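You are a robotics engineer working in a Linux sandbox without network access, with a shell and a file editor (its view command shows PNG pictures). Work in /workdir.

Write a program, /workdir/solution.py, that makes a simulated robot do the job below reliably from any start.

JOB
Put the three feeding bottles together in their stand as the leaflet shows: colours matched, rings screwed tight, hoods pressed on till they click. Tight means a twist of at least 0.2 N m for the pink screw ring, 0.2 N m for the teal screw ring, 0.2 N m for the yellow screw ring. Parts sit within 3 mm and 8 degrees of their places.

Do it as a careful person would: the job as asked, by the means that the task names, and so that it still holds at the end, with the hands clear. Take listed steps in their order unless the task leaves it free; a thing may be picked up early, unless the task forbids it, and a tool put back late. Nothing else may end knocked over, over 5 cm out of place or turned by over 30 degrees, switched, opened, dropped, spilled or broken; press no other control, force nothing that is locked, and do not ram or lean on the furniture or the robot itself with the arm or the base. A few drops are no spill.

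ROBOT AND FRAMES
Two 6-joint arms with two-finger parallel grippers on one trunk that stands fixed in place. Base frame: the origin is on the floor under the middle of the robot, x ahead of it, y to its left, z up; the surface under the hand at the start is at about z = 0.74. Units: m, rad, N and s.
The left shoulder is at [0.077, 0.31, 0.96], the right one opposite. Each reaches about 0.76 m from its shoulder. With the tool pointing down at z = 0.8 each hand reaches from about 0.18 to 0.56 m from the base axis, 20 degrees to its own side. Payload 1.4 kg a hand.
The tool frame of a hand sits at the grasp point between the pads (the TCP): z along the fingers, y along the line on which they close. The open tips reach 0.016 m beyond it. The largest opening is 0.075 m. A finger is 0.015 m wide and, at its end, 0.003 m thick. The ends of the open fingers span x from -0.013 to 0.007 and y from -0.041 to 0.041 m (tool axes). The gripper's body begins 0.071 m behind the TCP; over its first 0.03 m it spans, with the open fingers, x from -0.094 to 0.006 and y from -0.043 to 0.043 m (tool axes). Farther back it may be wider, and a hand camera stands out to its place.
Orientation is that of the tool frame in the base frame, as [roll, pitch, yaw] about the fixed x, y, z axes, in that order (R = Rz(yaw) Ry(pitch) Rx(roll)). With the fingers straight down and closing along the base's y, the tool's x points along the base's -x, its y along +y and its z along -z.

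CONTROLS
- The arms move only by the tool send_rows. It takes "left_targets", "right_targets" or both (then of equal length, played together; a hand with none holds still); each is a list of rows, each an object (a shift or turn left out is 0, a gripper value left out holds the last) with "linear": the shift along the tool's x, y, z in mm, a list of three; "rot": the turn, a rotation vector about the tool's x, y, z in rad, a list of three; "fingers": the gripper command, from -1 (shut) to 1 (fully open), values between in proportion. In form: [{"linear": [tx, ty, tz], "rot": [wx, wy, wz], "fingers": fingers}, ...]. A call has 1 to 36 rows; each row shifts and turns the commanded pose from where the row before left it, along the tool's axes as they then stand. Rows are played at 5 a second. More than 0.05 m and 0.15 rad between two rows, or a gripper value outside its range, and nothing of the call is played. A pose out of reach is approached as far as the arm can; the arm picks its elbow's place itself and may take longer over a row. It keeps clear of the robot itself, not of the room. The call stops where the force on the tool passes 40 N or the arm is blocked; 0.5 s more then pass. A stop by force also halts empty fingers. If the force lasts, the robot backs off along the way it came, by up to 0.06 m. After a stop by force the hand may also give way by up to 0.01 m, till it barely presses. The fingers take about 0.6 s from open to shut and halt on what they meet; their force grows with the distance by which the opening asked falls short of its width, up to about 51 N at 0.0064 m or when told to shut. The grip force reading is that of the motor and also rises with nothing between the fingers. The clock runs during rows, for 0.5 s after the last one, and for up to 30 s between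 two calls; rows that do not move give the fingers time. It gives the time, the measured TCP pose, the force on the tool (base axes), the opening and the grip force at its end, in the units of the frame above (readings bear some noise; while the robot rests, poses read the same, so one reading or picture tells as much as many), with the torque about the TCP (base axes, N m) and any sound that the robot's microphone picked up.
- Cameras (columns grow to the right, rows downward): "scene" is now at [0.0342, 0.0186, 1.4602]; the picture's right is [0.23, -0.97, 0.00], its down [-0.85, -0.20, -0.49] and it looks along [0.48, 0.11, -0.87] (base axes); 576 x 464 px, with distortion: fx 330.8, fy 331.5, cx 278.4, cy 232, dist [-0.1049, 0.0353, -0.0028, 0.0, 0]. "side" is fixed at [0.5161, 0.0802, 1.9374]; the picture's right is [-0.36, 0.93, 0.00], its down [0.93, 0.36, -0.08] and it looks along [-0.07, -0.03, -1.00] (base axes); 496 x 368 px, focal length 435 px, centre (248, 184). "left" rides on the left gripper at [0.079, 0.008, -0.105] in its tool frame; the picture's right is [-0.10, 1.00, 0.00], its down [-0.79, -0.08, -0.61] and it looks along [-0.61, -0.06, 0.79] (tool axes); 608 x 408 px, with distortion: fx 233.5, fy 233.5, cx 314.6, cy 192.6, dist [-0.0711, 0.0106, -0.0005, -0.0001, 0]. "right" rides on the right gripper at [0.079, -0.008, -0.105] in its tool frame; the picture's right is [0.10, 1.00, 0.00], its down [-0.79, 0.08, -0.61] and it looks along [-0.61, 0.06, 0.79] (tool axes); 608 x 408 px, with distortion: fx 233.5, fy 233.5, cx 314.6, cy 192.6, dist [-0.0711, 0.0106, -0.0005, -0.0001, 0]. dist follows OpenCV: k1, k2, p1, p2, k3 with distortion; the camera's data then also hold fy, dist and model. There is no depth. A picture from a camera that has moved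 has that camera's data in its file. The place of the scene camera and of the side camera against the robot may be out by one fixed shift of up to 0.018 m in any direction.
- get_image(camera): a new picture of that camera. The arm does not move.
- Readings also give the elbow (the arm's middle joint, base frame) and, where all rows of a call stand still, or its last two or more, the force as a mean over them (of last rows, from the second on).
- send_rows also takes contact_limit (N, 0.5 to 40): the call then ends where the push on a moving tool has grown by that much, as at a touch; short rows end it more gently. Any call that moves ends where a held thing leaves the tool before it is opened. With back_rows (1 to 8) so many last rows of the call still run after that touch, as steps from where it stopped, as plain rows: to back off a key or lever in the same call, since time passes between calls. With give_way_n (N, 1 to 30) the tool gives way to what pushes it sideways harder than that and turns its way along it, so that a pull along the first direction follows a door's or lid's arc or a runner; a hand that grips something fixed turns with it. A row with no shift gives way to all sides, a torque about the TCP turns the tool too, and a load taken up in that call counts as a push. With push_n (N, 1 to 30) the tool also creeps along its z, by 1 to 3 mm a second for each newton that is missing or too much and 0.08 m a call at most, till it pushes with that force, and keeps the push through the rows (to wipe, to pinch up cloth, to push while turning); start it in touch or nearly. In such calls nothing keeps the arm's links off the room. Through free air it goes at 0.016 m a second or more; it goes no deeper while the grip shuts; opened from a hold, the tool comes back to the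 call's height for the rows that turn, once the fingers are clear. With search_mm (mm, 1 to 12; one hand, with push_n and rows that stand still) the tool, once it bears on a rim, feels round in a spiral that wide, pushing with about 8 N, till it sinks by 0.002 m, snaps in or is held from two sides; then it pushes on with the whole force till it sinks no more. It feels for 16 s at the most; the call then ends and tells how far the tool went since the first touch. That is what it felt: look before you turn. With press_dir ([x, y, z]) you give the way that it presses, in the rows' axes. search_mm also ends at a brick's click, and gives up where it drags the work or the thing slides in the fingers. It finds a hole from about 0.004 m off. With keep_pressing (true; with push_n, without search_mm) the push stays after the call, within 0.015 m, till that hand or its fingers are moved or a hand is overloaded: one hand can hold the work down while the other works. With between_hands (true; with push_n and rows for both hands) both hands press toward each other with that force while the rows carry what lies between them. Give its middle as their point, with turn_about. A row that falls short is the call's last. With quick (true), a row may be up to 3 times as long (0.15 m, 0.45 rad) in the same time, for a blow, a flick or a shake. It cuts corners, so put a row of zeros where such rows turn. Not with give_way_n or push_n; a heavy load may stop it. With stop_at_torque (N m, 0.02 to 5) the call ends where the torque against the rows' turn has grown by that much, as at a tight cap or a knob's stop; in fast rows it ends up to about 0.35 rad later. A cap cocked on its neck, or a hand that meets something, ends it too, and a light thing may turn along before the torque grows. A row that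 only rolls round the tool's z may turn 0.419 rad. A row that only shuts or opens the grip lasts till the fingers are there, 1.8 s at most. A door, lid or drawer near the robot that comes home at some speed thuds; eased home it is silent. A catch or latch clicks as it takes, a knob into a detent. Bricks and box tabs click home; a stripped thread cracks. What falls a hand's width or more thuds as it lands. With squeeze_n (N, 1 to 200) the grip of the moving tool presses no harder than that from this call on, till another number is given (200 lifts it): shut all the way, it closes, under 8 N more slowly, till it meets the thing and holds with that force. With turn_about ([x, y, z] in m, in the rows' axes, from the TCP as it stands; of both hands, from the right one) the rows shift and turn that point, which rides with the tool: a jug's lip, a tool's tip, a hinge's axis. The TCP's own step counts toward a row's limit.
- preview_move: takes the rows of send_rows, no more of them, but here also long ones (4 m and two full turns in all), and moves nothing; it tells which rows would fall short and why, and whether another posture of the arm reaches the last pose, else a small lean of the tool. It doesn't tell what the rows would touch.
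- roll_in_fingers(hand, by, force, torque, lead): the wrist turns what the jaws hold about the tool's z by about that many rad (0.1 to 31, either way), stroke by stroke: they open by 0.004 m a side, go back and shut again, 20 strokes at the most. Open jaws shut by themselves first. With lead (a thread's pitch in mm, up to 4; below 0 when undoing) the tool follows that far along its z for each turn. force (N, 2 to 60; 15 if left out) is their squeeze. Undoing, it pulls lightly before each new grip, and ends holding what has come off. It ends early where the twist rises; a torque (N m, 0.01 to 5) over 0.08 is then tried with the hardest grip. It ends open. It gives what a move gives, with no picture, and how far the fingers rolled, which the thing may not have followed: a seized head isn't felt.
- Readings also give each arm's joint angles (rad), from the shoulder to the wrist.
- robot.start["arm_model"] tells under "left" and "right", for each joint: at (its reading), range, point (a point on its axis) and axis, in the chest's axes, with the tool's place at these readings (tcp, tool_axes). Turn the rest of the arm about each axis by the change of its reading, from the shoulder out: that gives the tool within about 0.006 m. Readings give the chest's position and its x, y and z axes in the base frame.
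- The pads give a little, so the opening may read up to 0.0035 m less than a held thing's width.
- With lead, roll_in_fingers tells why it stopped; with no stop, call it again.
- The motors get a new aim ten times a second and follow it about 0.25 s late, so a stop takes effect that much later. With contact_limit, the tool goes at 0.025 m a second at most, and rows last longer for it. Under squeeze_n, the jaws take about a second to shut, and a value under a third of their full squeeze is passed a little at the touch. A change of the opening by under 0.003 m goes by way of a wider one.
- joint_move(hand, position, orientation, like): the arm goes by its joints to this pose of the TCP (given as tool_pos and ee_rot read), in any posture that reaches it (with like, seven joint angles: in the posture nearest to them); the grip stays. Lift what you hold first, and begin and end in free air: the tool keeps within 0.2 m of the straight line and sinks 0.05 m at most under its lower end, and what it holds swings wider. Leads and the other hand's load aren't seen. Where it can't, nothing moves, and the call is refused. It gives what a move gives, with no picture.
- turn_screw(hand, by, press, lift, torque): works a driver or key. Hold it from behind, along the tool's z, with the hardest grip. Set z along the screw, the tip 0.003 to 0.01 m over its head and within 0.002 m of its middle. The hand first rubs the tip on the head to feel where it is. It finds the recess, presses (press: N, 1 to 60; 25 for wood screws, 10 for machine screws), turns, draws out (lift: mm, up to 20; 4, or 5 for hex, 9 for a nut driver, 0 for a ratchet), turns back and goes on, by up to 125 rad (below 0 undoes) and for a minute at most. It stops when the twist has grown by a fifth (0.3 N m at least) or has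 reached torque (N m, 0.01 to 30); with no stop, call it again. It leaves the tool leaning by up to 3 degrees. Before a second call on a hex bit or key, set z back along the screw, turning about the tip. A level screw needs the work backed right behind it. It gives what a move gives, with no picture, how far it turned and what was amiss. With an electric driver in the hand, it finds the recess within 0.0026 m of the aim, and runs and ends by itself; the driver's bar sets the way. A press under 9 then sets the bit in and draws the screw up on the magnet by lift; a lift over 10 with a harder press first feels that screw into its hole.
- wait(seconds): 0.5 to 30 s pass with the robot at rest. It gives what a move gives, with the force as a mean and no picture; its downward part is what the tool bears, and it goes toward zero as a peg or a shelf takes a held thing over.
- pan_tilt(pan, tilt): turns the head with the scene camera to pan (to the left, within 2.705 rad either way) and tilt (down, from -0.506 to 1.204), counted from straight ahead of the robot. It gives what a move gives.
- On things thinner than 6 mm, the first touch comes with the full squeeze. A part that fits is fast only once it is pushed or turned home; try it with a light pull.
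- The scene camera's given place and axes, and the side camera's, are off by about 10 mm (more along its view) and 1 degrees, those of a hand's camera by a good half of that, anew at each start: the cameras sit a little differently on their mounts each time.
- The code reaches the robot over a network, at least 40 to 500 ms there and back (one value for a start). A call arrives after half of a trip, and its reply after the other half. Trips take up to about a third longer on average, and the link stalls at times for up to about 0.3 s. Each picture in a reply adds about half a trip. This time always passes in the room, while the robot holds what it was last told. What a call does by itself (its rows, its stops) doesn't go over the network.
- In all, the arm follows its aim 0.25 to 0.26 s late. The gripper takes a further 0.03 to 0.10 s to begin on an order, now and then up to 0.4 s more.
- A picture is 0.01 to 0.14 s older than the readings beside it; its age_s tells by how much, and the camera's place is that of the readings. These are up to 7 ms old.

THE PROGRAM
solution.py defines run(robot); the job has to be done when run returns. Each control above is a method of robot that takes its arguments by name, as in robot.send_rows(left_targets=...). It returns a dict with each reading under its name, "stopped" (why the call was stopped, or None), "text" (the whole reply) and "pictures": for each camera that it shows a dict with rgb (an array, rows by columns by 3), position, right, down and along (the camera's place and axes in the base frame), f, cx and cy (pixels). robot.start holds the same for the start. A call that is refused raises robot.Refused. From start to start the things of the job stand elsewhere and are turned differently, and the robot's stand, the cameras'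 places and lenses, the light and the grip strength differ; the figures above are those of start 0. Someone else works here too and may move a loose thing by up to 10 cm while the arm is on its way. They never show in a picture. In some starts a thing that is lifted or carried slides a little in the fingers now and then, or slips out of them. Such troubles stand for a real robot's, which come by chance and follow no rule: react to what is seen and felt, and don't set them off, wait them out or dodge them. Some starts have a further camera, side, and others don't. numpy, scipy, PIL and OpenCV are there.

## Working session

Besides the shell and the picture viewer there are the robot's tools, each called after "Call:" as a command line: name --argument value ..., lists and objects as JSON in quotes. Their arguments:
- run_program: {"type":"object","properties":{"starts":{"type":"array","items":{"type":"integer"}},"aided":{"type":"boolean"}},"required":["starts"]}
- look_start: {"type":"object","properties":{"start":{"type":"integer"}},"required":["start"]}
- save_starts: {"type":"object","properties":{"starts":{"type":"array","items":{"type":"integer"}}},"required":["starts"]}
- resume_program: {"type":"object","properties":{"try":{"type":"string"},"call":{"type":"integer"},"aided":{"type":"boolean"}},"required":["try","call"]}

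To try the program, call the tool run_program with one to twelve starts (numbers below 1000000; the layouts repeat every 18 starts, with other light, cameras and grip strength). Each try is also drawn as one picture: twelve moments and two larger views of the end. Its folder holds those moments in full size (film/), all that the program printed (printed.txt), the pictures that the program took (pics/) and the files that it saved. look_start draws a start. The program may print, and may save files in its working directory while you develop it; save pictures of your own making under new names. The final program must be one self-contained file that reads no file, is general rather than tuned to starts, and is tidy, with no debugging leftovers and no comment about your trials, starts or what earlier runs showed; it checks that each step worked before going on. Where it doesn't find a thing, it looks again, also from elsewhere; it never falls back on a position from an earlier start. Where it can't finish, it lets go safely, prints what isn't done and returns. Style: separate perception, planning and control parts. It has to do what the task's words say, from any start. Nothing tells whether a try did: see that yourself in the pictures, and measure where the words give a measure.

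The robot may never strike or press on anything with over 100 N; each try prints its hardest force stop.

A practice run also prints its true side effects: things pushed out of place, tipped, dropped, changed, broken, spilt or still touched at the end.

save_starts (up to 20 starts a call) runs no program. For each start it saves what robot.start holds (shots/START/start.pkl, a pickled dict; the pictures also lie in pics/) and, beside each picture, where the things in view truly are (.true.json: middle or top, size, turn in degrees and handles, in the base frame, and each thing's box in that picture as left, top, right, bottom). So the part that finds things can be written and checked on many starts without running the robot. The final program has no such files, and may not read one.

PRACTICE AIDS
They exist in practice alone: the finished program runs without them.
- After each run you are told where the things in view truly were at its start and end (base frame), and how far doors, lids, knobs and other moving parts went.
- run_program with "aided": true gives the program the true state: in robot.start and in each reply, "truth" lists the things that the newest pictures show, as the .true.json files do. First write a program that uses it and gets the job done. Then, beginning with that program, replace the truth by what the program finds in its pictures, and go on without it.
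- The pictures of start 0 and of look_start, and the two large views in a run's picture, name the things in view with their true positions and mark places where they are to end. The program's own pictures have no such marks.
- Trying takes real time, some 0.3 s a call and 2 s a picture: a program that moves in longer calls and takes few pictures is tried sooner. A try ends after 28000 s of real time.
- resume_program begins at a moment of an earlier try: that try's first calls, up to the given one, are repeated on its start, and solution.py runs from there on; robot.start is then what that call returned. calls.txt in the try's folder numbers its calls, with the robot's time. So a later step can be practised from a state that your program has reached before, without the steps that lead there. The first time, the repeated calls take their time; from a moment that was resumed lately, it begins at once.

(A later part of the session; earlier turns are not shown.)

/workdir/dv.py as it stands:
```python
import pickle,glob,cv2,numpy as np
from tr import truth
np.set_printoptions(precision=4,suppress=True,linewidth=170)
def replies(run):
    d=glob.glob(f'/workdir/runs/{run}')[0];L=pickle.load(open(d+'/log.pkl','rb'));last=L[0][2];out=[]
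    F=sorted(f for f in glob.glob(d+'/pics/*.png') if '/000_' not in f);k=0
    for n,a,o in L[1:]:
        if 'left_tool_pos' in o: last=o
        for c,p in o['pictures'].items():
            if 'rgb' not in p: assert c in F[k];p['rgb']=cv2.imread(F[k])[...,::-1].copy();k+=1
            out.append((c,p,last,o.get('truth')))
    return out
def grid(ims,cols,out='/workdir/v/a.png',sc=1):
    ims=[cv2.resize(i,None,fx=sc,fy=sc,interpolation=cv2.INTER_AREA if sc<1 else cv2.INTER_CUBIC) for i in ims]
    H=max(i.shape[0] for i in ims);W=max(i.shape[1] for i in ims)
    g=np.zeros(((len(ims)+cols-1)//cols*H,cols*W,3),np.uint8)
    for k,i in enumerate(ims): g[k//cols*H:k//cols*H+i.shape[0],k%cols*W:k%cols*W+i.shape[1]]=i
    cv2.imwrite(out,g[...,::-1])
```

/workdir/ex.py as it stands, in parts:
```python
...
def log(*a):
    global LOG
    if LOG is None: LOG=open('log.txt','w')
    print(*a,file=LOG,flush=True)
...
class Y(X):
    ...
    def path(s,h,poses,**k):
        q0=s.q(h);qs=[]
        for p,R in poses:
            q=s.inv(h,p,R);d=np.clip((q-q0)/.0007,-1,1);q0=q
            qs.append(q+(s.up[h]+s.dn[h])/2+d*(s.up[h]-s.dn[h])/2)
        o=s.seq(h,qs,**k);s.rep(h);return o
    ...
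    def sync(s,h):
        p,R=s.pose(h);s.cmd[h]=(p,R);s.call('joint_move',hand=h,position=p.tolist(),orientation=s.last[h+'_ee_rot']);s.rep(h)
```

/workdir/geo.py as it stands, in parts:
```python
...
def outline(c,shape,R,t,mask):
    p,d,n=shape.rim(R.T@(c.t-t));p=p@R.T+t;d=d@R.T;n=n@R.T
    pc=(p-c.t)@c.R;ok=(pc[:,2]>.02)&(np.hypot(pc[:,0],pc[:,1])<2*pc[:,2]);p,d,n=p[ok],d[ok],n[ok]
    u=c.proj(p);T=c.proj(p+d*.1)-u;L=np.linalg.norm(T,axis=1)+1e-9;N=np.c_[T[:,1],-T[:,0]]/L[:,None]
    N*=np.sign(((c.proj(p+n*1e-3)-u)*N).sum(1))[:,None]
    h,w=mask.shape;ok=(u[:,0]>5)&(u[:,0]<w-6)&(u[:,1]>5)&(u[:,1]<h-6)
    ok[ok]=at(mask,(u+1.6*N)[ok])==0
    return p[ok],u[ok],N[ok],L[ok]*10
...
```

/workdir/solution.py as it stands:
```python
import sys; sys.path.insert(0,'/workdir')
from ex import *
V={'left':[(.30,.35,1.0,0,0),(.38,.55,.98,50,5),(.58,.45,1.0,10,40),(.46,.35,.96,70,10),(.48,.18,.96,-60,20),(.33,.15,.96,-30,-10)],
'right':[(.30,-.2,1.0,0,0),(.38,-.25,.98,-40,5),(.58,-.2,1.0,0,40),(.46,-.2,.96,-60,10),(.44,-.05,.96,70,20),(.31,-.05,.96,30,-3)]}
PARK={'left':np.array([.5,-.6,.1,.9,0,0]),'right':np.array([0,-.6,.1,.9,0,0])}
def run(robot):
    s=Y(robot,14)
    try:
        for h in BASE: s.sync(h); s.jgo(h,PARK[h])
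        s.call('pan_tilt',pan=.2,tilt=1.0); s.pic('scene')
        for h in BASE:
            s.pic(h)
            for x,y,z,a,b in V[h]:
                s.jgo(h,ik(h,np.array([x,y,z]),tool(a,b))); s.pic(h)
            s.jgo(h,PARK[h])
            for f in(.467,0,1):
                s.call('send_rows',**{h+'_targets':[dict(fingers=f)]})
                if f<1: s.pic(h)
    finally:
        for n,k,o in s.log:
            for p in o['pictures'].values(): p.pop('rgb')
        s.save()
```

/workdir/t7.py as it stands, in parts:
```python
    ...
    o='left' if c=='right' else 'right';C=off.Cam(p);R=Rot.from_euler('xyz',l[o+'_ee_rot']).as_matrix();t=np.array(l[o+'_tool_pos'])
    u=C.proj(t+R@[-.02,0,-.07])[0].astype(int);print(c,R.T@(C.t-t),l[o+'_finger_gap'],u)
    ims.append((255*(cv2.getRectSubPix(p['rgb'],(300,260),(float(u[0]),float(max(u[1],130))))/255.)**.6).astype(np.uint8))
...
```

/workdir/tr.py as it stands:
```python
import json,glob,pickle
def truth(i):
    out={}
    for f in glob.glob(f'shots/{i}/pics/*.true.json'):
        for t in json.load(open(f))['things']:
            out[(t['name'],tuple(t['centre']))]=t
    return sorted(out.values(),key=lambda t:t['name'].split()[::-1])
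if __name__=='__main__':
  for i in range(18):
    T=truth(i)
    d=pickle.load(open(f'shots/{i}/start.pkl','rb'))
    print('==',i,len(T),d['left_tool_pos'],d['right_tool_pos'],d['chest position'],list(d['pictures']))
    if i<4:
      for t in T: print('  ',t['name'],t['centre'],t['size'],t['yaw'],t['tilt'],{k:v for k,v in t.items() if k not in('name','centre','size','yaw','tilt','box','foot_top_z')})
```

View /workdir/v/a.png

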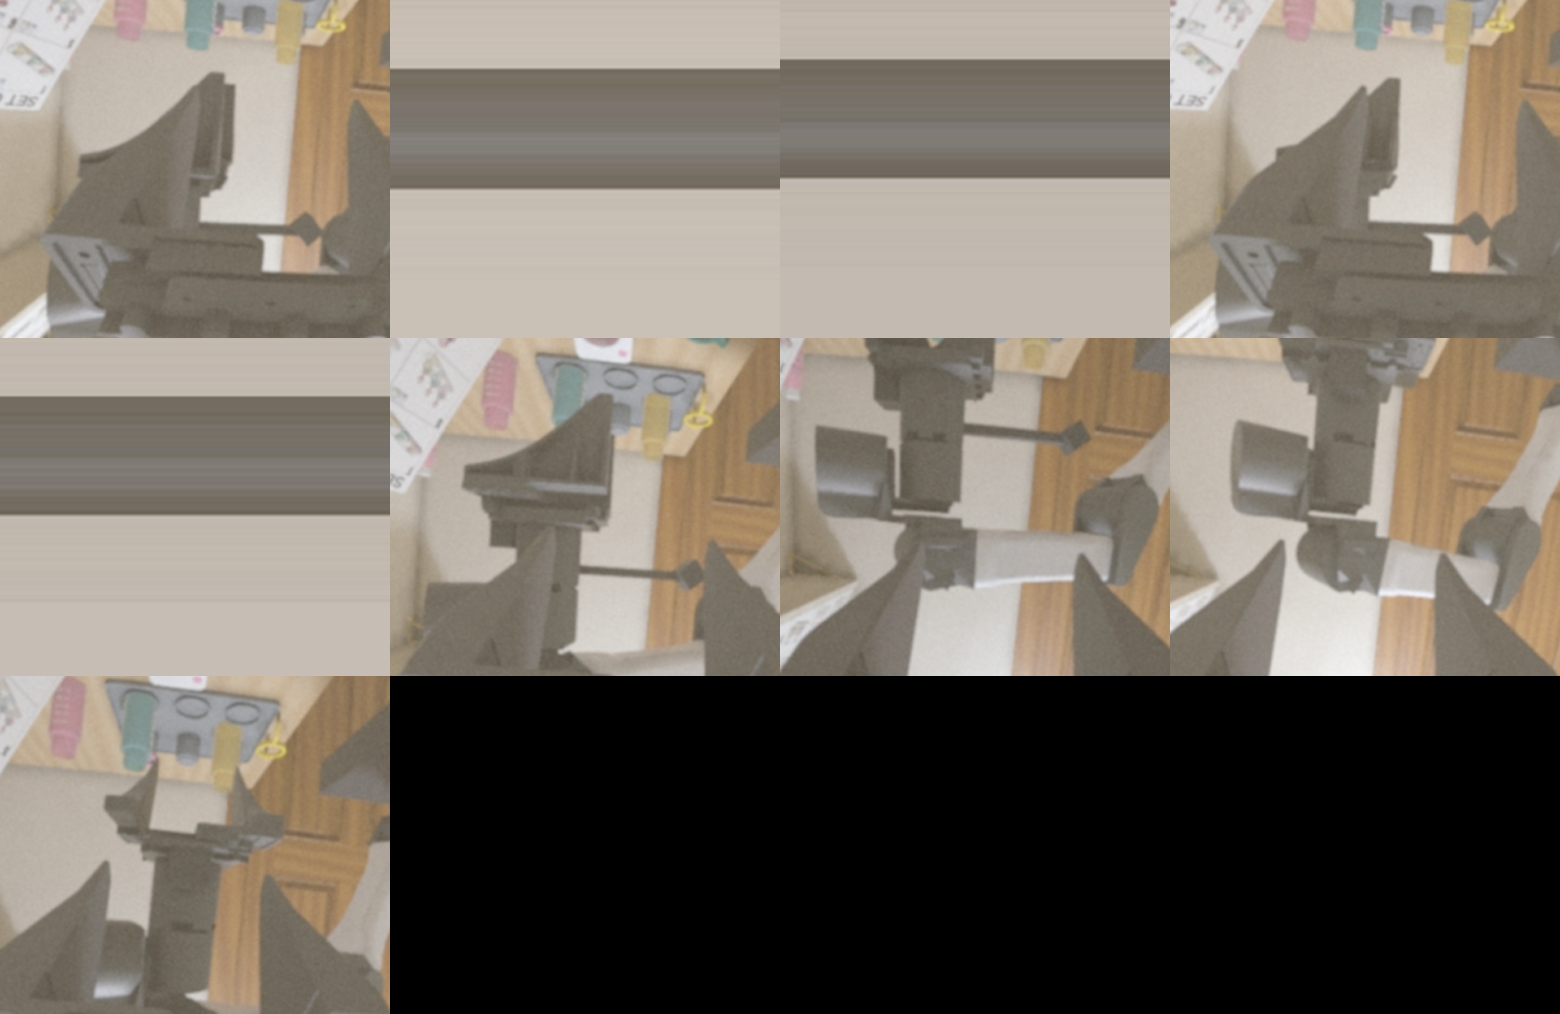

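View /workdir/v/b.png

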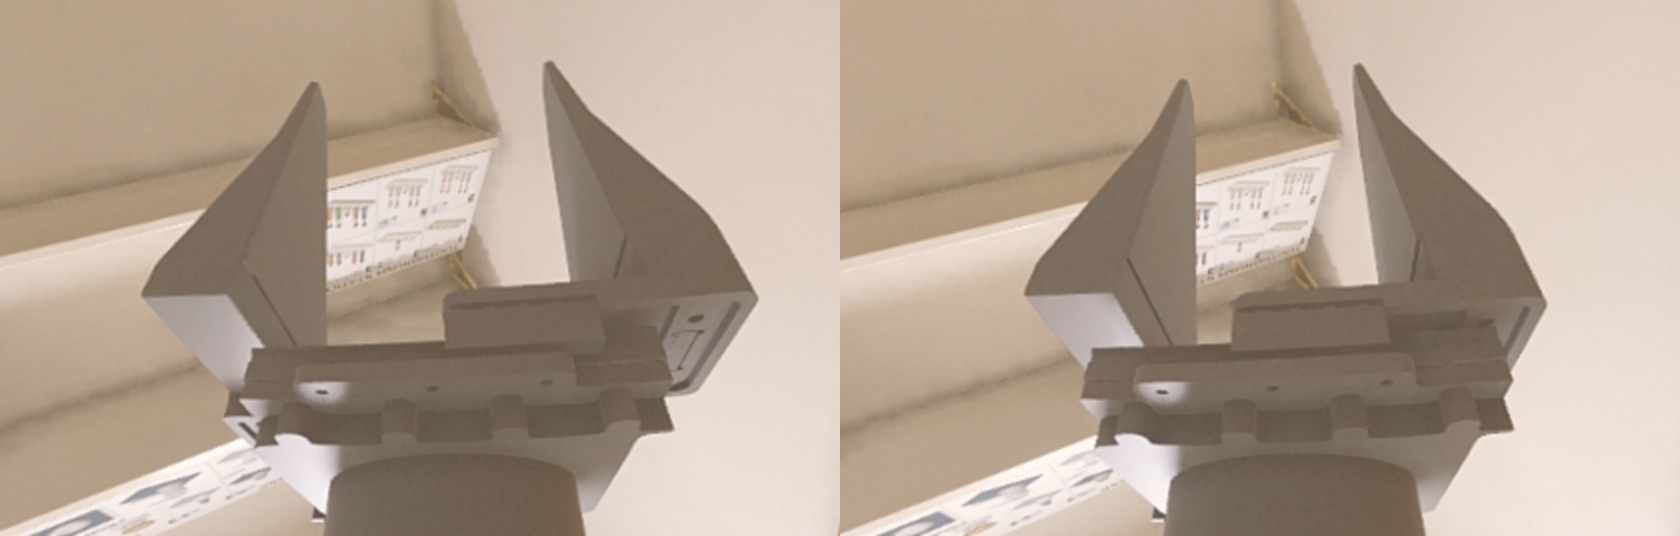

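```bash
mkdir -p /workdir/src && cd /workdir && cat > src/a_base.py <<'E'
"""Put three feeding bottles together in their stand, in the order of the leaflet.

Models      geometry, arm kinematics and the shapes of the robot and of the things
Perception  colour classes, outline fitting, and one Kalman filter over things, arms and cameras
Planning    a height map for collisions; grasps, views, relay spots and paths
Control     arm motion with friction compensation, pressing and gripping
Job         the steps of the leaflet, each one checked before the next

Lengths are in metres unless given with MM; poses are 4 x 4 matrices in the base frame.
"""
from collections import namedtuple
from dataclasses import dataclass
from functools import lru_cache
from itertools import permutations, product

import cv2
import numpy as np
from scipy import ndimage
from scipy.spatial.transform import Rotation

# ======================================================================================
# Models: geometry
# ======================================================================================

MM = 0.001
DEG = np.pi / 180
X, Y, Z = np.eye(3)
TABLE = 0.74
HANDS = ("left", "right")
COLOURS = ("pink", "teal", "yellow")
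STEPS = ("bottle", "collar", "straw", "teat", "ring", "hood")

inv = np.linalg.inv


def norm(vectors):
    return np.linalg.norm(vectors, axis=-1)


def shift(vectors):
    """Pose(s) that only translate."""
    vectors = np.asarray(vectors, float)
    out = np.zeros(vectors.shape[:-1] + (4, 4)) + np.eye(4)
    out[..., :3, 3] = vectors
    return out


def spin(axis, angles):
    """Pose(s) that only turn about a unit axis."""
    angles = np.asarray(angles, float)[..., None, None]
    x, y, z = axis
    cross = np.array([[0, -z, y, 0], [z, 0, -x, 0], [-y, x, 0, 0], [0, 0, 0, 0]])
    return np.eye(4) + np.sin(angles) * cross + (1 - np.cos(angles)) * (cross @ cross)


def small_move(delta):
    """The pose made of a shift and a rotation vector."""
    out = shift(delta[:3])
    out[:3, :3] = cv2.Rodrigues(np.array(delta[3:], float))[0]
    return out


def delta_of(pose):
    """The shift and the rotation vector of a pose."""
    return np.r_[pose[:3, 3], Rotation.from_matrix(pose[:3, :3]).as_rotvec()]


def about(point, motion):
    """The motion(s) carried out about a point instead of the origin."""
    return shift(point) @ motion @ shift(-point)


def carry(poses, points):
    """Points (n, 3) taken through one pose or through many."""
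    return points @ np.swapaxes(poses[..., :3, :3], -1, -2) + poses[..., None, :3, 3]


def adjoint(pose):
    """Takes a small move in the pose's own axes to the same move in the base frame."""
    out = np.zeros((6, 6))
    out[:3, :3] = out[3:, 3:] = pose[:3, :3]
    out[:3, 3:] = np.cross(pose[:3, 3], pose[:3, :3].T).T
    return out


def tilt_of(pose):
    return np.arccos(np.clip(pose[..., 2, 2], -1, 1))


def yaw_of(pose):
    return np.arctan2(pose[..., 1, 0], pose[..., 0, 0])


def wrap(angle, period=2 * np.pi):
    return (angle + period / 2) % period - period / 2


def ramp(value, low, high):
    return np.clip((value - low) / (high - low), 0, 1)


def combine(*choices):
    """All products that take one pose from each choice."""
    out = np.eye(4)[None]
    for choice in choices:
        out = (out[:, None] @ np.reshape(choice, (1, -1, 4, 4))).reshape(-1, 4, 4)
    return out


DOWN = spin(Y, np.pi)

# ======================================================================================
# Models: arm kinematics
# ======================================================================================

ARM_BASE = {"left": np.array([0.06, 0.3, 0.96]), "right": np.array([0.06, -0.3, 0.96])}
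LINKS = shift([[0, 0, 0], [0.02, 0, 0], [0, 0, 0.264], [0.245, 0, 0.06], [0.074, 0, 0], [0, 0, 0]])
JOINT_AXES = np.array([Z, Y, Y, Y, Z, X])
TOOL_LINK = shift([0.1663, 0, -0.044]) @ spin(Y, np.pi / 2)
JOINT_LOW = np.array([-2.5, -1.536, -1.536, -1.536, -1.536, -2.059])
JOINT_HIGH = np.array([2.5, 2.059, 1.483, 1.536, 1.536, 2.059])
STRAIGHT_ELBOW = -np.arctan2(0.245, 0.06)
LINK_MASSES = np.array([0, 1.4, 1.0, 0.45, 0.4, 0.6])
MASS_CENTRES = np.array([[0, 0, 0], [0, 0, 0.132], [0.1225, 0, 0.03], [0.037, 0, 0], [0.02, 0, 0], [0.08, 0, -0.005]])


def link_frames(joints):
    """Frames of the six links and of the tool, (..., 7, 4, 4), from the arm's base."""
    frames, pose = [], np.eye(4)
    for i in range(6):
        pose = pose @ LINKS[i] @ spin(JOINT_AXES[i], joints[..., i])
        frames.append(pose)
    return np.stack(frames + [pose @ TOOL_LINK], axis=-3)


def solve_joints(tools):
    """Elbow-up joint angles for tool pose(s) given from the arm's base; NaN where too far."""
    hand = tools @ inv(TOOL_LINK)
    wrist = hand[..., :3, 3]
    swing = np.arctan2(wrist[..., 1], wrist[..., 0])
    axes = spin(Z, -swing) @ hand
    pitch = np.arctan2(-axes[..., 2, 0], axes[..., 0, 0])
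    out = np.hypot(wrist[..., 0], wrist[..., 1]) - 0.02 - 0.074 * np.cos(pitch)
    up = wrist[..., 2] + 0.074 * np.sin(pitch)
    upper, fore, span = 0.264, np.hypot(0.245, 0.06), np.hypot(out, up)
    with np.errstate(invalid="ignore"):
        shoulder = np.arctan2(out, up) - np.arccos((upper**2 + span**2 - fore**2) / (2 * upper * span))
        elbow = np.pi - np.arccos((upper**2 + fore**2 - span**2) / (2 * upper * fore)) + STRAIGHT_ELBOW
    return np.stack([swing, shoulder, elbow, pitch - shoulder - elbow, np.arcsin(np.clip(axes[..., 1, 0], -1, 1)),
                     np.arctan2(-axes[..., 1, 2], axes[..., 1, 1])], axis=-1)


def joint_lines(frames):
    """A point on each joint's axis, and the axes."""
    return frames[..., :6, :3, 3], (frames[..., :6, :3, :3] @ JOINT_AXES[..., None])[..., 0]


def gravity_torques(joints):
    frames = link_frames(joints)
    origins, axes = joint_lines(frames)
    centres = origins + (frames[:6, :3, :3] @ MASS_CENTRES[..., None])[..., 0]
    borne = np.triu(np.tile(LINK_MASSES, (6, 1)))
    moments = borne @ centres - borne.sum(1)[:, None] * origins
    return 9.81 * (moments[:, 0] * axes[:, 1] - moments[:, 1] * axes[:, 0])


# ======================================================================================
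# Models: shapes, as lists of convex pieces (the builders take millimetres)
# ======================================================================================

# colour None is the thing's own; a flat piece lies under all else; only sharp pieces give outlines
Piece = namedtuple("Piece", "points colour flat sharp", defaults=(None, False, True))


class Shape:
    def __init__(self, pieces, centre=0.0):
        self.pieces = [piece._replace(points=(piece.points - centre * Z) * MM) for piece in pieces]
        self.points = np.concatenate([piece.points for piece in self.pieces])
        self.starts = np.cumsum([0] + [len(piece.points) for piece in self.pieces])
        self.radius = norm(self.points).max()


def revolve(profile, angles):
    return np.array([(r * np.cos(a), r * np.sin(a), z) for r, z in profile for a in angles])


def solid(profile, at=(0, 0), **looks):
    return Piece(revolve(profile, np.arange(32) * np.pi / 16) + (*at, 0), **looks)


def hoop(profile):
    return [Piece(revolve(profile, (2 * i + np.arange(3)) * np.pi / 16)) for i in range(16)]


def block(xs, ys, zs, **looks):
    return Piece(np.array(list(product(xs, ys, zs)), float), **looks)


def rod(path, radius):
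    """A round rod along a path of (x, z) points."""
    ball = radius * revolve([(np.cos(a), np.sin(a)) for a in np.arange(-2, 3) * 0.6], np.arange(10) * np.pi / 5)
    return [Piece(np.r_[ball + (a[0], 0, a[1]), ball + (b[0], 0, b[1])]) for a, b in zip(path, path[1:])]


def slab(length, width, height, corner):
    core = [(x, y, 0) for x in np.linspace(-1, 1, 13) for y in np.linspace(-1, 1, 5) if max(abs(x), abs(y)) == 1]
    core = np.array(core) * (length / 2 - corner, width / 2 - corner, 0)
    post = revolve([(corner, 0), (corner, height)], np.arange(12) * np.pi / 6)
    return Piece((core[:, None] + post).reshape(-1, 3), flat=True)


def tray(length, width):
    x, y = length / 2, width / 2
    rims = [block((s * x, s * (x - 4)), (8 - y, y - 8), (0, 11), flat=True) for s in (-1, 1)]
    rims += [block((8 - x, x - 8), (s * y, s * (y - 4)), (0, 11), flat=True) for s in (-1, 1)]
    return [slab(length, width, 4, 10)] + rims


WELLS = {"pink": (-125, 5), "teal": (0, 5), "yellow": (125, 5)}
HANDLE = [(29, 51.7), (42.3, 51.2), (50.2, 43), (52.1, 27.2), (48, 12.7), (43.6, 5)]
SHAPES = {
    "bottle": Shape([solid([(26.6, 0), (27.8, 2), (27.6, 96), (24.6, 100), (21, 103)]),
                     solid([(21.1, 103), (21.1, 124)])], 62),
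    "collar": Shape(hoop([(22.3, 48.3), (28, 48.3), (28, 55), (22.3, 55)])
                    + rod(HANDLE, 4.1) + rod([(-x, z) for x, z in HANDLE], 4.1), 28),
    "straw": Shape([solid([(3.3, z), (3.3, z + 20)]) for z in (0, 20, 40)]
                   + [solid([(8, 60), (15, 65), (18, 70)]), solid([(21, 70), (21, 72)]),
                      solid([(12.5, 72), (12.5, 82)])], 41),
    "teat": Shape([solid([(21.3, 0), (21.3, 2.5)]), solid([(17.3, 2.5), (17.6, 12), (15.2, 19), (8.1, 26)]),
                   solid([(7, 26), (6, 34.5), (5, 38.4), (3.5, 40)])], 20),
    "ring": Shape(hoop([(22.5, 0), (28.3, 0), (28.3, 13.7), (25.5, 19.7), (17.6, 19.7), (17.6, 17.6)]), 10),
    "hood": Shape([solid([(27.2, 0), (27.4, 10), (26, 28.6)]),
                   solid([(26, 28.6), (21.1, 42.4), (12.9, 49.8), (0, 52)])], 26),
    "stand": Shape([slab(370, 85, 28, 12)]
                   + [solid([(23, 17)], at, colour=colour, sharp=False) for colour, at in WELLS.items()]
                   + [solid([(7.2, 28)], (at[0] + side, -28.9), colour=colour)
                      for colour, at in WELLS.items() for side in (-36, 36)]),
    "tube tray": Shape(tray(320, 266)
                       + [solid([(17.5, 4), (17.5, 75)], (120, y), colour="dark", sharp=False) for y in (-88, 0, 88)]
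                       + [solid([(r, 10)], (x, y)) for x, r in ((-120, 17), (-40, 11), (39, 20)) for y in (-88, 0, 88)]),
    "post tray": Shape(tray(300, 240)
                       + [solid([(25, 4), (25, 56)], (x, 42), colour="dark", sharp=False) for x in (-92, 0, 92)]
                       + [solid([(32, 16)], (x, -75)) for x in (-92, 0, 92)]),
    "leaflet": Shape([Piece(carry(spin(Y, 15 * DEG), block((0, 3), (-215, 215), (z, z + 30)).points))
                      for z in range(0, 300, 30)]),
}

# cross-sections of a finger: z, x of its back, x of its front, thickness
FINGER = [(16, -3, 3, 2), (-7, -18, 6, 7), (-25, -38, 6, 14), (-42, -68, 6, 22), (-62, -96, 6, 25)]
CAMERA_AT = np.array([79.0, 0, -105])


def finger_pieces(gap, sections):
    def section(side, z, back, front, thickness):
        return [(x, side * (gap / 2 + y), z) for x in (back, front) for y in (0, thickness)]
    return [Piece(np.array(section(side, *a) + section(side, *b)))
            for side in (-1, 1) for a, b in zip(sections, sections[1:])]


@lru_cache(None)
def gripper_shape(gap):
    """What a hand's camera sees of its gripper at an opening in millimetres."""
    body = finger_pieces(gap, FINGER[-2:]) + [block((-94, 6), (-46, 46), (-84, -58)),
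                                              block((-74, -14), (-30, 30), (-135, -84))]
    return Shape(finger_pieces(gap, FINGER[:-1]) + [piece._replace(sharp=False) for piece in body])


# how a thing may rest on a level surface: tilt about its x axis, spread of that tilt (degrees) and of its height (mm)
UPRIGHT = (0, 0.4, 0.4)
RESTS = {
    "bottle": [UPRIGHT, (90, 3, 3)],
    "collar": [(0, 4, 4), (58, 9, 4), (180, 5, 3)],
    "straw": [(78, 5, 3), (180, 3, 2)],
    "teat": [UPRIGHT, (114, 8, 3)],
    "ring": [UPRIGHT, (180, 2, 1)],
    "hood": [UPRIGHT, (95, 8, 3), (170, 10, 3)],
}
# height of each part's centre over the centre of its bottle, once in place
SEATS = {"collar": 17.3 * MM, "straw": 33 * MM, "teat": 84 * MM, "ring": 59 * MM, "hood": 90 * MM}
BOTTLE_IN_WELL = 68 * MM
RING_ON_THREAD = 65 * MM
THREAD_PITCH = 4 * MM

E
cat > src/b_see.py <<'E'
# ======================================================================================
# Perception: pictures
# ======================================================================================

BORDER = 30


@lru_cache(None)
def undistortion(width, height, fx, fy, cx, cy, distortion):
    lens = np.array([[fx, 0, cx], [0, fy, cy], [0, 0, 1]])
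    ideal = np.array([[fx, 0, cx + BORDER], [0, fx, cy + BORDER], [0, 0, 1]])
    u, v = cv2.initUndistortRectifyMap(lens, np.array(distortion, float), None, ideal,
                                       (width + 2 * BORDER, height + 2 * BORDER), cv2.CV_32FC1)
    return u, v, (u >= 0) & (u <= width - 1) & (v >= 0) & (v <= height - 1)


def sample(image, pixels, order=cv2.INTER_LINEAR):
    return cv2.remap(image, pixels.astype(np.float32), None, order)


def pick_pixels(image, pixels):
    index = np.clip(np.round(pixels).astype(int), 0, np.array(image.shape[1::-1]) - 1)
    return image[index[..., 1], index[..., 0]]


def grow(mask, pixels):
    return cv2.dilate(mask.view(np.uint8), np.ones((2 * pixels + 1,) * 2, np.uint8)).view(bool)


class Picture:
    """An undistorted picture with a map from 0 to 1 for each colour class."""

    def __init__(self, data, camera):
        self.camera = camera
        self.focal = data["f"]
        self.centre = np.array([data["cx"], data["cy"]]) + BORDER
        rgb = np.asarray(data["rgb"], np.uint8)
        u, v, self.valid = undistortion(rgb.shape[1], rgb.shape[0], data["f"], data.get("fy", data["f"]),
                                        data["cx"], data["cy"], tuple(data.get("dist", [0] * 5)))
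        self.rgb = cv2.remap(rgb, u, v, cv2.INTER_CUBIC, borderMode=cv2.BORDER_REPLICATE)
        self.size = np.array(self.valid.shape[::-1])
        smooth = cv2.GaussianBlur(self.rgb.astype(np.float32), (0, 0), 0.7)
        self.lab = cv2.cvtColor(smooth / 255, cv2.COLOR_RGB2Lab) * np.float32([0.7, 1, 1])
        self.classes = self._classify(*cv2.split(cv2.log(smooth + 6)))

    def _classify(self, red, green, blue):
        """Colours are judged against the wood of the table, which takes out cast and exposure."""
        a, b = red - green, green - blue
        spots = np.stack(np.meshgrid(np.arange(0.3, 0.9, 0.015), np.arange(-0.4, 0.7, 0.015), [TABLE]), -1)
        pixels = self.project(spots.reshape(-1, 3))
        found = np.stack([pick_pixels(channel, pixels) for channel in (a, b, green)], 1)
        wood = (pick_pixels(self.valid, pixels) & (abs(found[:, 0] - 0.19) < 0.13) & (found[:, 2] > 4.5)
                & (abs(found[:, 0] + found[:, 1] - 0.52) < 0.22))
        if wood.sum() > 150:
            self.camera.wood.append(np.median(found[wood], 0))
        wood_a, wood_b, wood_light = np.median(self.camera.wood[-5:] or [(0.165, 0.28, 5.1)], 0).tolist()
        a, b, light = a - wood_a + 0.165, b - wood_b + 0.28, green - wood_light
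        off_wood = b - 1.7 * a
        tone = a + b + 0.45 * light
        plain = ramp(abs(off_wood), 0.2, 0.1)
        cool = ramp(0.35 * a - b, -0.05, 0.01)
        return {
            "pink": ramp(off_wood, -0.12, -0.3),
            "teal": ramp(a, 0.02, -0.08) * ramp(off_wood, 0.12, 0.24) * (1 - cool),
            "yellow": ramp(off_wood - 0.5 * np.maximum(a - 0.2, 0), 0.08, 0.2) * ramp(a, -0.02, 0.03),
            "blue": ramp(a + 0.3 * b, 0.0, -0.09) * cool,
            "white": plain * ramp(tone, -0.02, 0.08) * ramp(tone, 0.37, 0.27) * ramp(light, -0.75, -0.45),
            "grey": plain * ramp(tone, 0.16, 0.02),
            "dark": plain * ramp(tone, 0.2, 0.05) * ramp(light, -0.3, -0.6),
            "wood": plain * ramp(tone, 0.31, 0.38) * ramp(a + b, 0.75, 0.65) * ramp(light, -0.6, -0.45),
        }

    def project(self, points):
        return self.to_pixels(carry(inv(self.camera.pose), points))

    def to_pixels(self, seen):
        return self.centre + self.focal * seen[..., :2] / np.maximum(seen[..., 2:], 0.005)

    def on_level(self, pixel, height):
        """Where the ray through a pixel comes down to a height; None if it does not."""
        eye = self.camera.pose
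        ray = eye[:3, :3] @ np.r_[(pixel - self.centre) / self.focal, 1]
        return eye[:3, 3] + ray * (height - eye[2, 3]) / ray[2] if ray[2] < -0.15 * norm(ray) else None


Patch = namedtuple("Patch", "depth colour sharp pixels points")


def sketch(picture, shape, colour, seen_pose):
    """The convex patches that a shape covers in a picture, for a pose given from the camera."""
    seen = carry(seen_pose, shape.points)
    pixels, depths = picture.to_pixels(seen).astype(np.float32), norm(seen)
    means = np.add.reduceat(seen, shape.starts[:-1]) / np.diff(shape.starts)[:, None]
    patches = []
    for piece, start, end, depth in zip(shape.pieces, shape.starts, shape.starts[1:], norm(means)):
        ahead = start + np.flatnonzero(seen[start:end, 2] > 0.015)
        if len(ahead) > 2:
            hull = ahead[cv2.convexHull(pixels[ahead], returnPoints=False)[:, 0]]
            patches.append(Patch(float(depths.max() if piece.flat else depth), piece.colour or colour, piece.sharp,
                                 pixels[hull], shape.points[hull]))
    return patches


class Window:
    """A rectangle of a picture in which patches are painted from far to near."""

    def __init__(self, picture, patches, margin):
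        pixels = np.concatenate([patch.pixels for patch in patches])
        self.low = np.clip(pixels.min(0).astype(int), 0, picture.size - 1) - margin
        self.high = np.clip(pixels.max(0).astype(int), 0, picture.size - 1) + margin + 2

    def cut(self, image):
        out = np.zeros((self.high - self.low)[::-1], image.dtype)
        (left, top), (right, bottom) = np.maximum(self.low, 0), np.minimum(self.high, image.shape[::-1])
        out[top - self.low[1]:bottom - self.low[1], left - self.low[0]:right - self.low[0]] = image[top:bottom, left:right]
        return out

    def depth(self, patches):
        out = np.full((self.high - self.low)[::-1], np.inf, np.float32)
        for patch in sorted(patches, key=lambda patch: -patch.depth):
            cv2.fillConvexPoly(out, ((patch.pixels - self.low) * 16).astype(np.int32), patch.depth, shift=4)
        return out

    def mask(self, patches):
        return np.isfinite(self.depth(patches))


# ======================================================================================
# Perception: one Kalman filter over a tree of uncertain poses
# ======================================================================================

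class Filter:
    def __init__(self):
        self.nodes = []
        self.covariance = np.zeros((0, 0))

    def add(self, node, size):
        self.nodes.append(node)
        self.covariance = np.pad(self.covariance, (0, size))
        return slice(len(self.covariance) - size, len(self.covariance))

    def update(self, jacobian, information, pull):
        """Take in a measurement of jacobian @ error, given in information form."""
        cross = self.covariance @ jacobian.T
        gain = cross @ inv(np.eye(len(pull)) + information @ jacobian @ cross)
        covariance = self.covariance - gain @ information @ cross.T
        self.covariance = (covariance + covariance.T) / 2
        correction = gain @ pull
        for node in self.nodes:
            node.nudge(correction[node.slot])


class Node:
    """A pose relative to a parent; its error is a small move in its own axes."""

    def __init__(self, belief, size=6):
        self.belief = belief
        self.slot = belief.add(self, size)
        self.parent = None
        self.local = np.eye(4)

    @property
    def pose(self):
        return self.local if self.parent is None else self.parent.pose @ self.local

    @property
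    def position(self):
        return self.pose[:3, 3]

    def place(self, parent, local, mm, degrees):
        """Start afresh at a pose, with spreads along and about the parent's axes."""
        self.parent, self.local = parent, local
        self.belief.covariance[self.slot] = self.belief.covariance[:, self.slot] = 0
        self.loosen(self.spread(mm, degrees))

    def spread(self, mm, degrees):
        axes = np.kron(np.eye(2), self.local[:3, :3])
        return axes.T @ np.diag(np.r_[np.ones(3) * mm * MM, np.ones(3) * degrees * DEG] ** 2) @ axes

    def loosen(self, covariance):
        self.belief.covariance[self.slot, self.slot] += covariance

    def nudge(self, delta):
        self.local = self.local @ small_move(delta)

    def own_motion(self):
        return adjoint(self.pose)

    def motion(self):
        """How the errors of the whole filter move this pose in the base frame."""
        out = np.zeros((6, len(self.belief.covariance))) if self.parent is None else self.parent.motion()
        out[:, self.slot] = self.own_motion()
        return out


class Camera(Node):
    def __init__(self, belief):
        super().__init__(belief)
        self.wood = []


class Tool(Node):
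    """Where a hand truly is: the joint readings plus offsets, sag and an error that drifts with posture."""

    OFFSET_SPREAD = np.array([12, 12, 15, 30, 35, 25]) * 1e-3
    DRIFT_SPREAD = np.array([1.5, 1.5, 2, 3, 3, 3]) * 1e-3
    SAG = np.array([0, 0.8, 0, 8.5, 13, 0]) * 1e-3
    BACKLASH = np.array([2.8, 0.9, 0.3, 0.3, 1.1, 0.8]) * 1e-3

    def __init__(self, belief, hand):
        super().__init__(belief, 12)
        self.parent = Node(belief)
        self.parent.place(None, shift(ARM_BASE[hand]) @ spin(Y, -DEG), 4, (0.4, 0.5, 0))
        self.loosen(np.diag(np.r_[self.OFFSET_SPREAD, self.DRIFT_SPREAD] ** 2))
        self.offset, self.drift, self.reading, self.bend, self.side = np.zeros((5, 6))

    @property
    def joints(self):
        return self.reading + self.bend + self.offset + self.drift

    def follow(self, reading):
        """Take a new joint reading; the drifting error fades with the way gone."""
        step = reading - self.reading
        kept = np.exp(-norm(step) / 1.5)
        drift = slice(self.slot.start + 6, self.slot.stop)
        self.belief.covariance[drift] *= kept
        self.belief.covariance[:, drift] *= kept
        self.belief.covariance[drift, drift] += (1 - kept**2) * np.diag(self.DRIFT_SPREAD**2)
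        self.side = np.clip(self.side + step / 0.004, -1, 1)
        self.reading, self.drift = reading, self.drift * kept
        self.bend = self.SAG * gravity_torques(reading) - self.BACKLASH * self.side
        self.nudge(np.zeros(12))

    def reading_for(self, joints, side=0):
        plain = joints - self.offset - self.drift
        return plain - self.SAG * gravity_torques(plain) + self.BACKLASH * side

    def solve(self, tools):
        return solve_joints(inv(self.parent.pose) @ tools)

    def frames(self, joints):
        return self.parent.pose @ link_frames(joints)

    def nudge(self, delta):
        self.offset, self.drift = self.offset + delta[:6], self.drift + delta[6:]
        self.local = link_frames(self.joints)[-1]

    def own_motion(self):
        origins, axes = joint_lines(self.frames(self.joints))
        return np.tile(np.c_[np.cross(origins, axes), axes].T, 2)


class Thing(Node):
    def __init__(self, belief, kind, colour):
        super().__init__(belief)
        self.kind, self.colour, self.shape = kind, colour, SHAPES.get(kind)
        self.known = False
        self.misses = 0

    def __str__(self):
        return f"{self.colour} {self.kind}"

    def place(self, parent, local, mm, degrees):
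        super().place(parent, local, mm, degrees)
        self.known, self.misses = True, 0

    def rides_on(self, other):
        return self.parent is other or isinstance(self.parent, Thing) and self.parent.rides_on(other)


# ======================================================================================
# Perception: fitting one thing to one picture
# ======================================================================================

def best_shift(picture, own, others, reach, spread=np.inf):
    """Slide patches over the colour classes: the best shift, the pixels explained, and their share."""
    window = Window(picture, own, reach + 3)
    own_depth, other_depth = window.depth(own), window.depth(others)
    inside = np.isfinite(own_depth)
    open_view = window.cut(picture.valid) & (other_depth > np.median([patch.depth for patch in own]))
    core = (slice(reach, -reach),) * 2
    score = 0
    for colour in sorted({patch.colour for patch in own}):
        taken = grow(window.mask([patch for patch in others if patch.colour == colour]), 1)
        evidence = (2 * window.cut(picture.classes[colour]) - 1) * (open_view & ~taken)
        template = inside & (window.depth([patch for patch in own if patch.colour == colour]) == own_depth)
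        score = score + cv2.matchTemplate(evidence, template[core].astype(np.float32), cv2.TM_CCORR)
        if colour == own[0].colour:
            band = grow(inside, 3) & ~grow(inside, 1)
            score -= cv2.matchTemplate(np.maximum(evidence, 0), band[core].astype(np.float32), cv2.TM_CCORR)
    area = max(inside[core].sum(), 1)
    steps = np.arange(-reach, reach + 1)
    row, column = np.unravel_index(np.argmax(score - 0.01 * area * (steps**2 + steps[:, None] ** 2) / spread**2),
                                   score.shape)
    return np.array([steps[column], steps[row]], float), score[row, column], score[row, column] / area


class Fit:
    """The small move of a thing that lays its outline on the colour edges of a picture."""

    EDGE_NOISE = 1.2
    MODEL_ERROR = np.diag(np.r_[[0.25 * MM] * 3, [0.1 * DEG] * 3] ** 2)

    def __init__(self, picture, thing, others, prior):
        self.picture, self.thing, self.others = picture, thing, others
        self.prior = prior + 1e-12 * np.eye(6)
        self.start = inv(picture.camera.pose) @ thing.pose
        self.delta, self.pull, self.information = np.zeros(6), np.zeros(6), np.zeros((6, 6))
        self.support = self.surprise = self.fill = 0.0
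        self.in_view = self._share_in_view()
        if self.in_view > (0.3 if thing.kind in STEPS else 0.1):
            self._refine(self._slide())

    @property
    def good(self):
        return self.support > 0.55 and self.fill > 0.45 and self.surprise < 25

    def _sketch(self):
        return sketch(self.picture, self.thing.shape, self.thing.colour, self.start @ small_move(self.delta))

    def _share_in_view(self):
        points = self.thing.shape.points
        seen = carry(self.start, points[:: 1 + len(points) // 150])
        pixels = self.picture.to_pixels(seen)
        shown = pick_pixels(self.picture.valid, pixels) & (seen[:, 2] > 0.02)
        shown &= ((pixels > 0) & (pixels < self.picture.size)).all(1)
        own = self._sketch() if shown.any() else []
        if not own:
            return 0.0
        window = Window(self.picture, own, 2)
        return np.mean(shown & (pick_pixels(window.depth(self.others), pixels - window.low) > norm(seen)))

    def _pixel_jacobian(self, points, directions):
        """How a small move of the thing carries its points along directions in the picture."""
        pose = self.start @ small_move(self.delta)
        seen = carry(pose, points)
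        push = np.c_[directions, -(directions * seen[:, :2]).sum(1) / seen[:, 2]] * self.picture.focal / seen[:, 2:]
        return np.c_[push @ self.start[:3, :3], np.cross(points, push @ pose[:3, :3])]

    def _slide(self):
        """Take out the bulk of the error by a shift in the picture; gives the covariance that is left."""
        own = self._sketch()
        points, pixels = (np.concatenate(part) for part in zip(*[(patch.points, patch.pixels) for patch in own]))
        shown = ((pixels > 0) & (pixels < self.picture.size)).all(1)
        if not shown.any():
            return self.prior
        jacobian = self._pixel_jacobian(np.tile(points[shown].mean(0), (2, 1)), np.eye(2))
        scatter = jacobian @ self.prior @ jacobian.T
        spread = np.sqrt(scatter.diagonal().max())
        if spread < 1.5:
            return self.prior
        moved = best_shift(self.picture, own, self.others, int(min(3 * spread, 50)), spread)[0]
        gain = self.prior @ jacobian.T @ inv(scatter + 2 * np.eye(2))
        self.delta = gain @ moved
        return self.prior - gain @ jacobian @ self.prior

    def _outline(self):
        """Points of the visible outline for each colour: on the thing, in the picture, and outward normals."""
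        own = self._sketch()
        if not own:
            return
        window = Window(self.picture, own, 4)
        pose = self.start @ small_move(self.delta)
        cover = window.depth(self.others + [patch for patch in own if not patch.sharp])
        cover = cv2.erode(np.where(window.cut(self.picture.valid), cover, 0), np.ones((5, 5), np.uint8))
        for colour in sorted({patch.colour for patch in own if patch.sharp}):
            patches = [patch for patch in own if patch.sharp and patch.colour == colour]
            depth = window.depth(patches)
            if colour == self.thing.colour and (depth < cover).any():
                self.fill = window.cut(self.picture.classes[colour])[depth < cover].mean()
            first = np.concatenate([patch.points for patch in patches])
            second = np.concatenate([part for patch in patches for part in (patch.points[1:], patch.points[:1])])
            ends = np.r_[0, np.cumsum(norm(second - first))]
            spacing = max(2.5 * norm(pose[:3, 3]) / self.picture.focal, self.thing.shape.radius / 60)
            along = np.interp(np.arange(0, ends[-1] - 1e-9, spacing), ends, np.arange(len(ends)))
            edge = along.astype(int)
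            points = first[edge] + (along - edge)[:, None] * (second - first)[edge]
            seen = carry(pose, points)
            pixels = self.picture.to_pixels(seen)
            tangents = (self.picture.to_pixels(carry(pose, second)) - self.picture.to_pixels(carry(pose, first)))[edge]
            normals = tangents[:, ::-1] * (1, -1) / (norm(tangents)[:, None] + 1e-9)
            keep = np.isinf(pick_pixels(depth, pixels + 1.8 * normals - window.low))
            keep &= pick_pixels(cover, pixels - window.low) > norm(seen)
            if keep.any():
                yield colour, points[keep], pixels[keep], normals[keep]

    def _edges(self, colour, pixels, normals, spreads):
        """Offsets along the normals to the edges at which a colour class ends; NaN where there is none."""
        reach = np.ceil(min(2.5 * spreads.max(), 14)) + 3
        steps = np.arange(-reach, reach + 0.1, 0.5)
        lines = pixels[:, None] + steps[:, None] * normals[:, None]
        slope = norm(np.gradient(sample(self.picture.lab, lines, cv2.INTER_CUBIC), axis=1))
        member = sample(self.picture.classes[colour], lines)
        ending = ndimage.maximum_filter1d(member, 5)[:, :-6] - ndimage.minimum_filter1d(member, 7)[:, 6:]
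        before, here, after, steps = slope[:, 2:-4], slope[:, 3:-3], slope[:, 4:-2], steps[3:-3]
        score = np.sqrt(here) * ending * ((here >= before) & (here > after) & (ending > 0.3))
        score *= np.exp(-0.25 * (steps / spreads[:, None]) ** 2)
        best = np.arange(len(pixels)), score.argmax(1)
        fine = 0.25 * (before - after)[best] / np.minimum((before - 2 * here + after)[best], -1e-6)
        return np.where(score[best] > 0.05, steps[best[1]] + fine, np.nan)

    def _refine(self, covariance):
        """Robust Gauss-Newton steps; a seventh unknown takes up blur that swells the whole outline."""
        stiffness = np.pad(inv(self.prior), (0, 1))
        stiffness[6, 6] = 1 / 0.3**2
        for _ in range(6):
            rows, offsets, widest = [], [], 0.0
            for colour, points, pixels, normals in self._outline():
                jacobian = self._pixel_jacobian(points, normals)
                spreads = np.sqrt(((jacobian @ covariance) * jacobian).sum(1) + 1)
                rows.append(np.c_[jacobian, np.ones(len(points))])
                offsets.append(self._edges(colour, pixels, normals, spreads))
                widest = max(widest, np.median(spreads))
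            found = np.isfinite(np.concatenate(offsets + [[]]))
            if found.sum() < 10:
                self.support = 0.0
                return
            rows, state = np.concatenate(rows)[found], np.r_[self.delta, 0]
            targets = np.concatenate(offsets)[found] + rows @ state
            for scale in (2 * widest, widest, widest / 2, 0.6):
                weights = 1 / (1 + ((targets - rows @ state) / scale) ** 2) / self.EDGE_NOISE**2
                system, pull = rows.T @ (rows * weights[:, None]), rows.T @ (weights * targets)
                state = np.linalg.solve(system + stiffness, pull)
            moved = abs(rows[:, :6] @ (state[:6] - self.delta)).max()
            self.delta, covariance = state[:6], covariance / 5
            self.support = (abs(targets - rows @ state) < 1.0).sum() / len(found)
            if moved < 0.7:
                break
        share = system[:6, 6] / (system[6, 6] + stiffness[6, 6])
        information, pull = system[:6, :6] - np.outer(share, system[6, :6]), pull[:6] - share * pull[6]
        soften = inv(np.eye(6) + information @ self.MODEL_ERROR)
        self.information, self.pull = soften @ information, soften @ pull
        likely = np.linalg.solve(self.information + stiffness[:6, :6], self.pull)
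        self.surprise = likely @ stiffness[:6, :6] @ likely


# ======================================================================================
# Perception: the world
# ======================================================================================

def stated_pose(data):
    """The pose of a camera as its picture states it."""
    pose = shift(data["position"])
    pose[:3, :3] = Rotation.from_matrix(np.c_[data["right"], data["down"], data["along"]]).as_matrix()
    return pose


def read_tool(readings, hand):
    """The pose of a tool as its motors read it, from the arm's base."""
    pose = shift(np.array(readings[hand + "_tool_pos"]) - ARM_BASE[hand])
    pose[:3, :3] = Rotation.from_euler("xyz", readings[hand + "_ee_rot"]).as_matrix()
    return pose


Guess = namedtuple("Guess", "gain kind pose rest")


class World:
    """All that is believed about the table, the things on it and the robot's true poses."""

    def __init__(self):
        self.belief = Filter()
        self.tools = {hand: Tool(self.belief, hand) for hand in HANDS}
        self.grippers = {hand: Thing(self.belief, "gripper", "dark") for hand in HANDS}
        for hand in HANDS:
            self.grippers[hand].place(self.tools[hand], np.eye(4), 0, 0)
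        self.cameras = {}
        self.table = None
        self.leaflet = Thing(self.belief, "leaflet", "white")
        self.stand = Thing(self.belief, "stand", "white")
        self.trays = [Thing(self.belief, kind, "grey") for kind in ("tube tray", "post tray")]
        self.parts = [Thing(self.belief, kind, {"straw": "blue", "teat": "white"}.get(kind, colour))
                      for kind in STEPS for colour in COLOURS]
        self.things = [self.leaflet, self.stand] + self.trays + self.parts

    def follow(self, readings):
        for hand in HANDS:
            joints = solve_joints(read_tool(readings, hand))
            if np.isfinite(joints).all():
                self.tools[hand].follow(joints)
            self.grippers[hand].shape = gripper_shape(round(readings[hand + "_finger_gap"] / MM * 2) / 2)

    def develop(self, name, data):
        """Make a picture of what a camera gave; its first one tells how the camera is mounted."""
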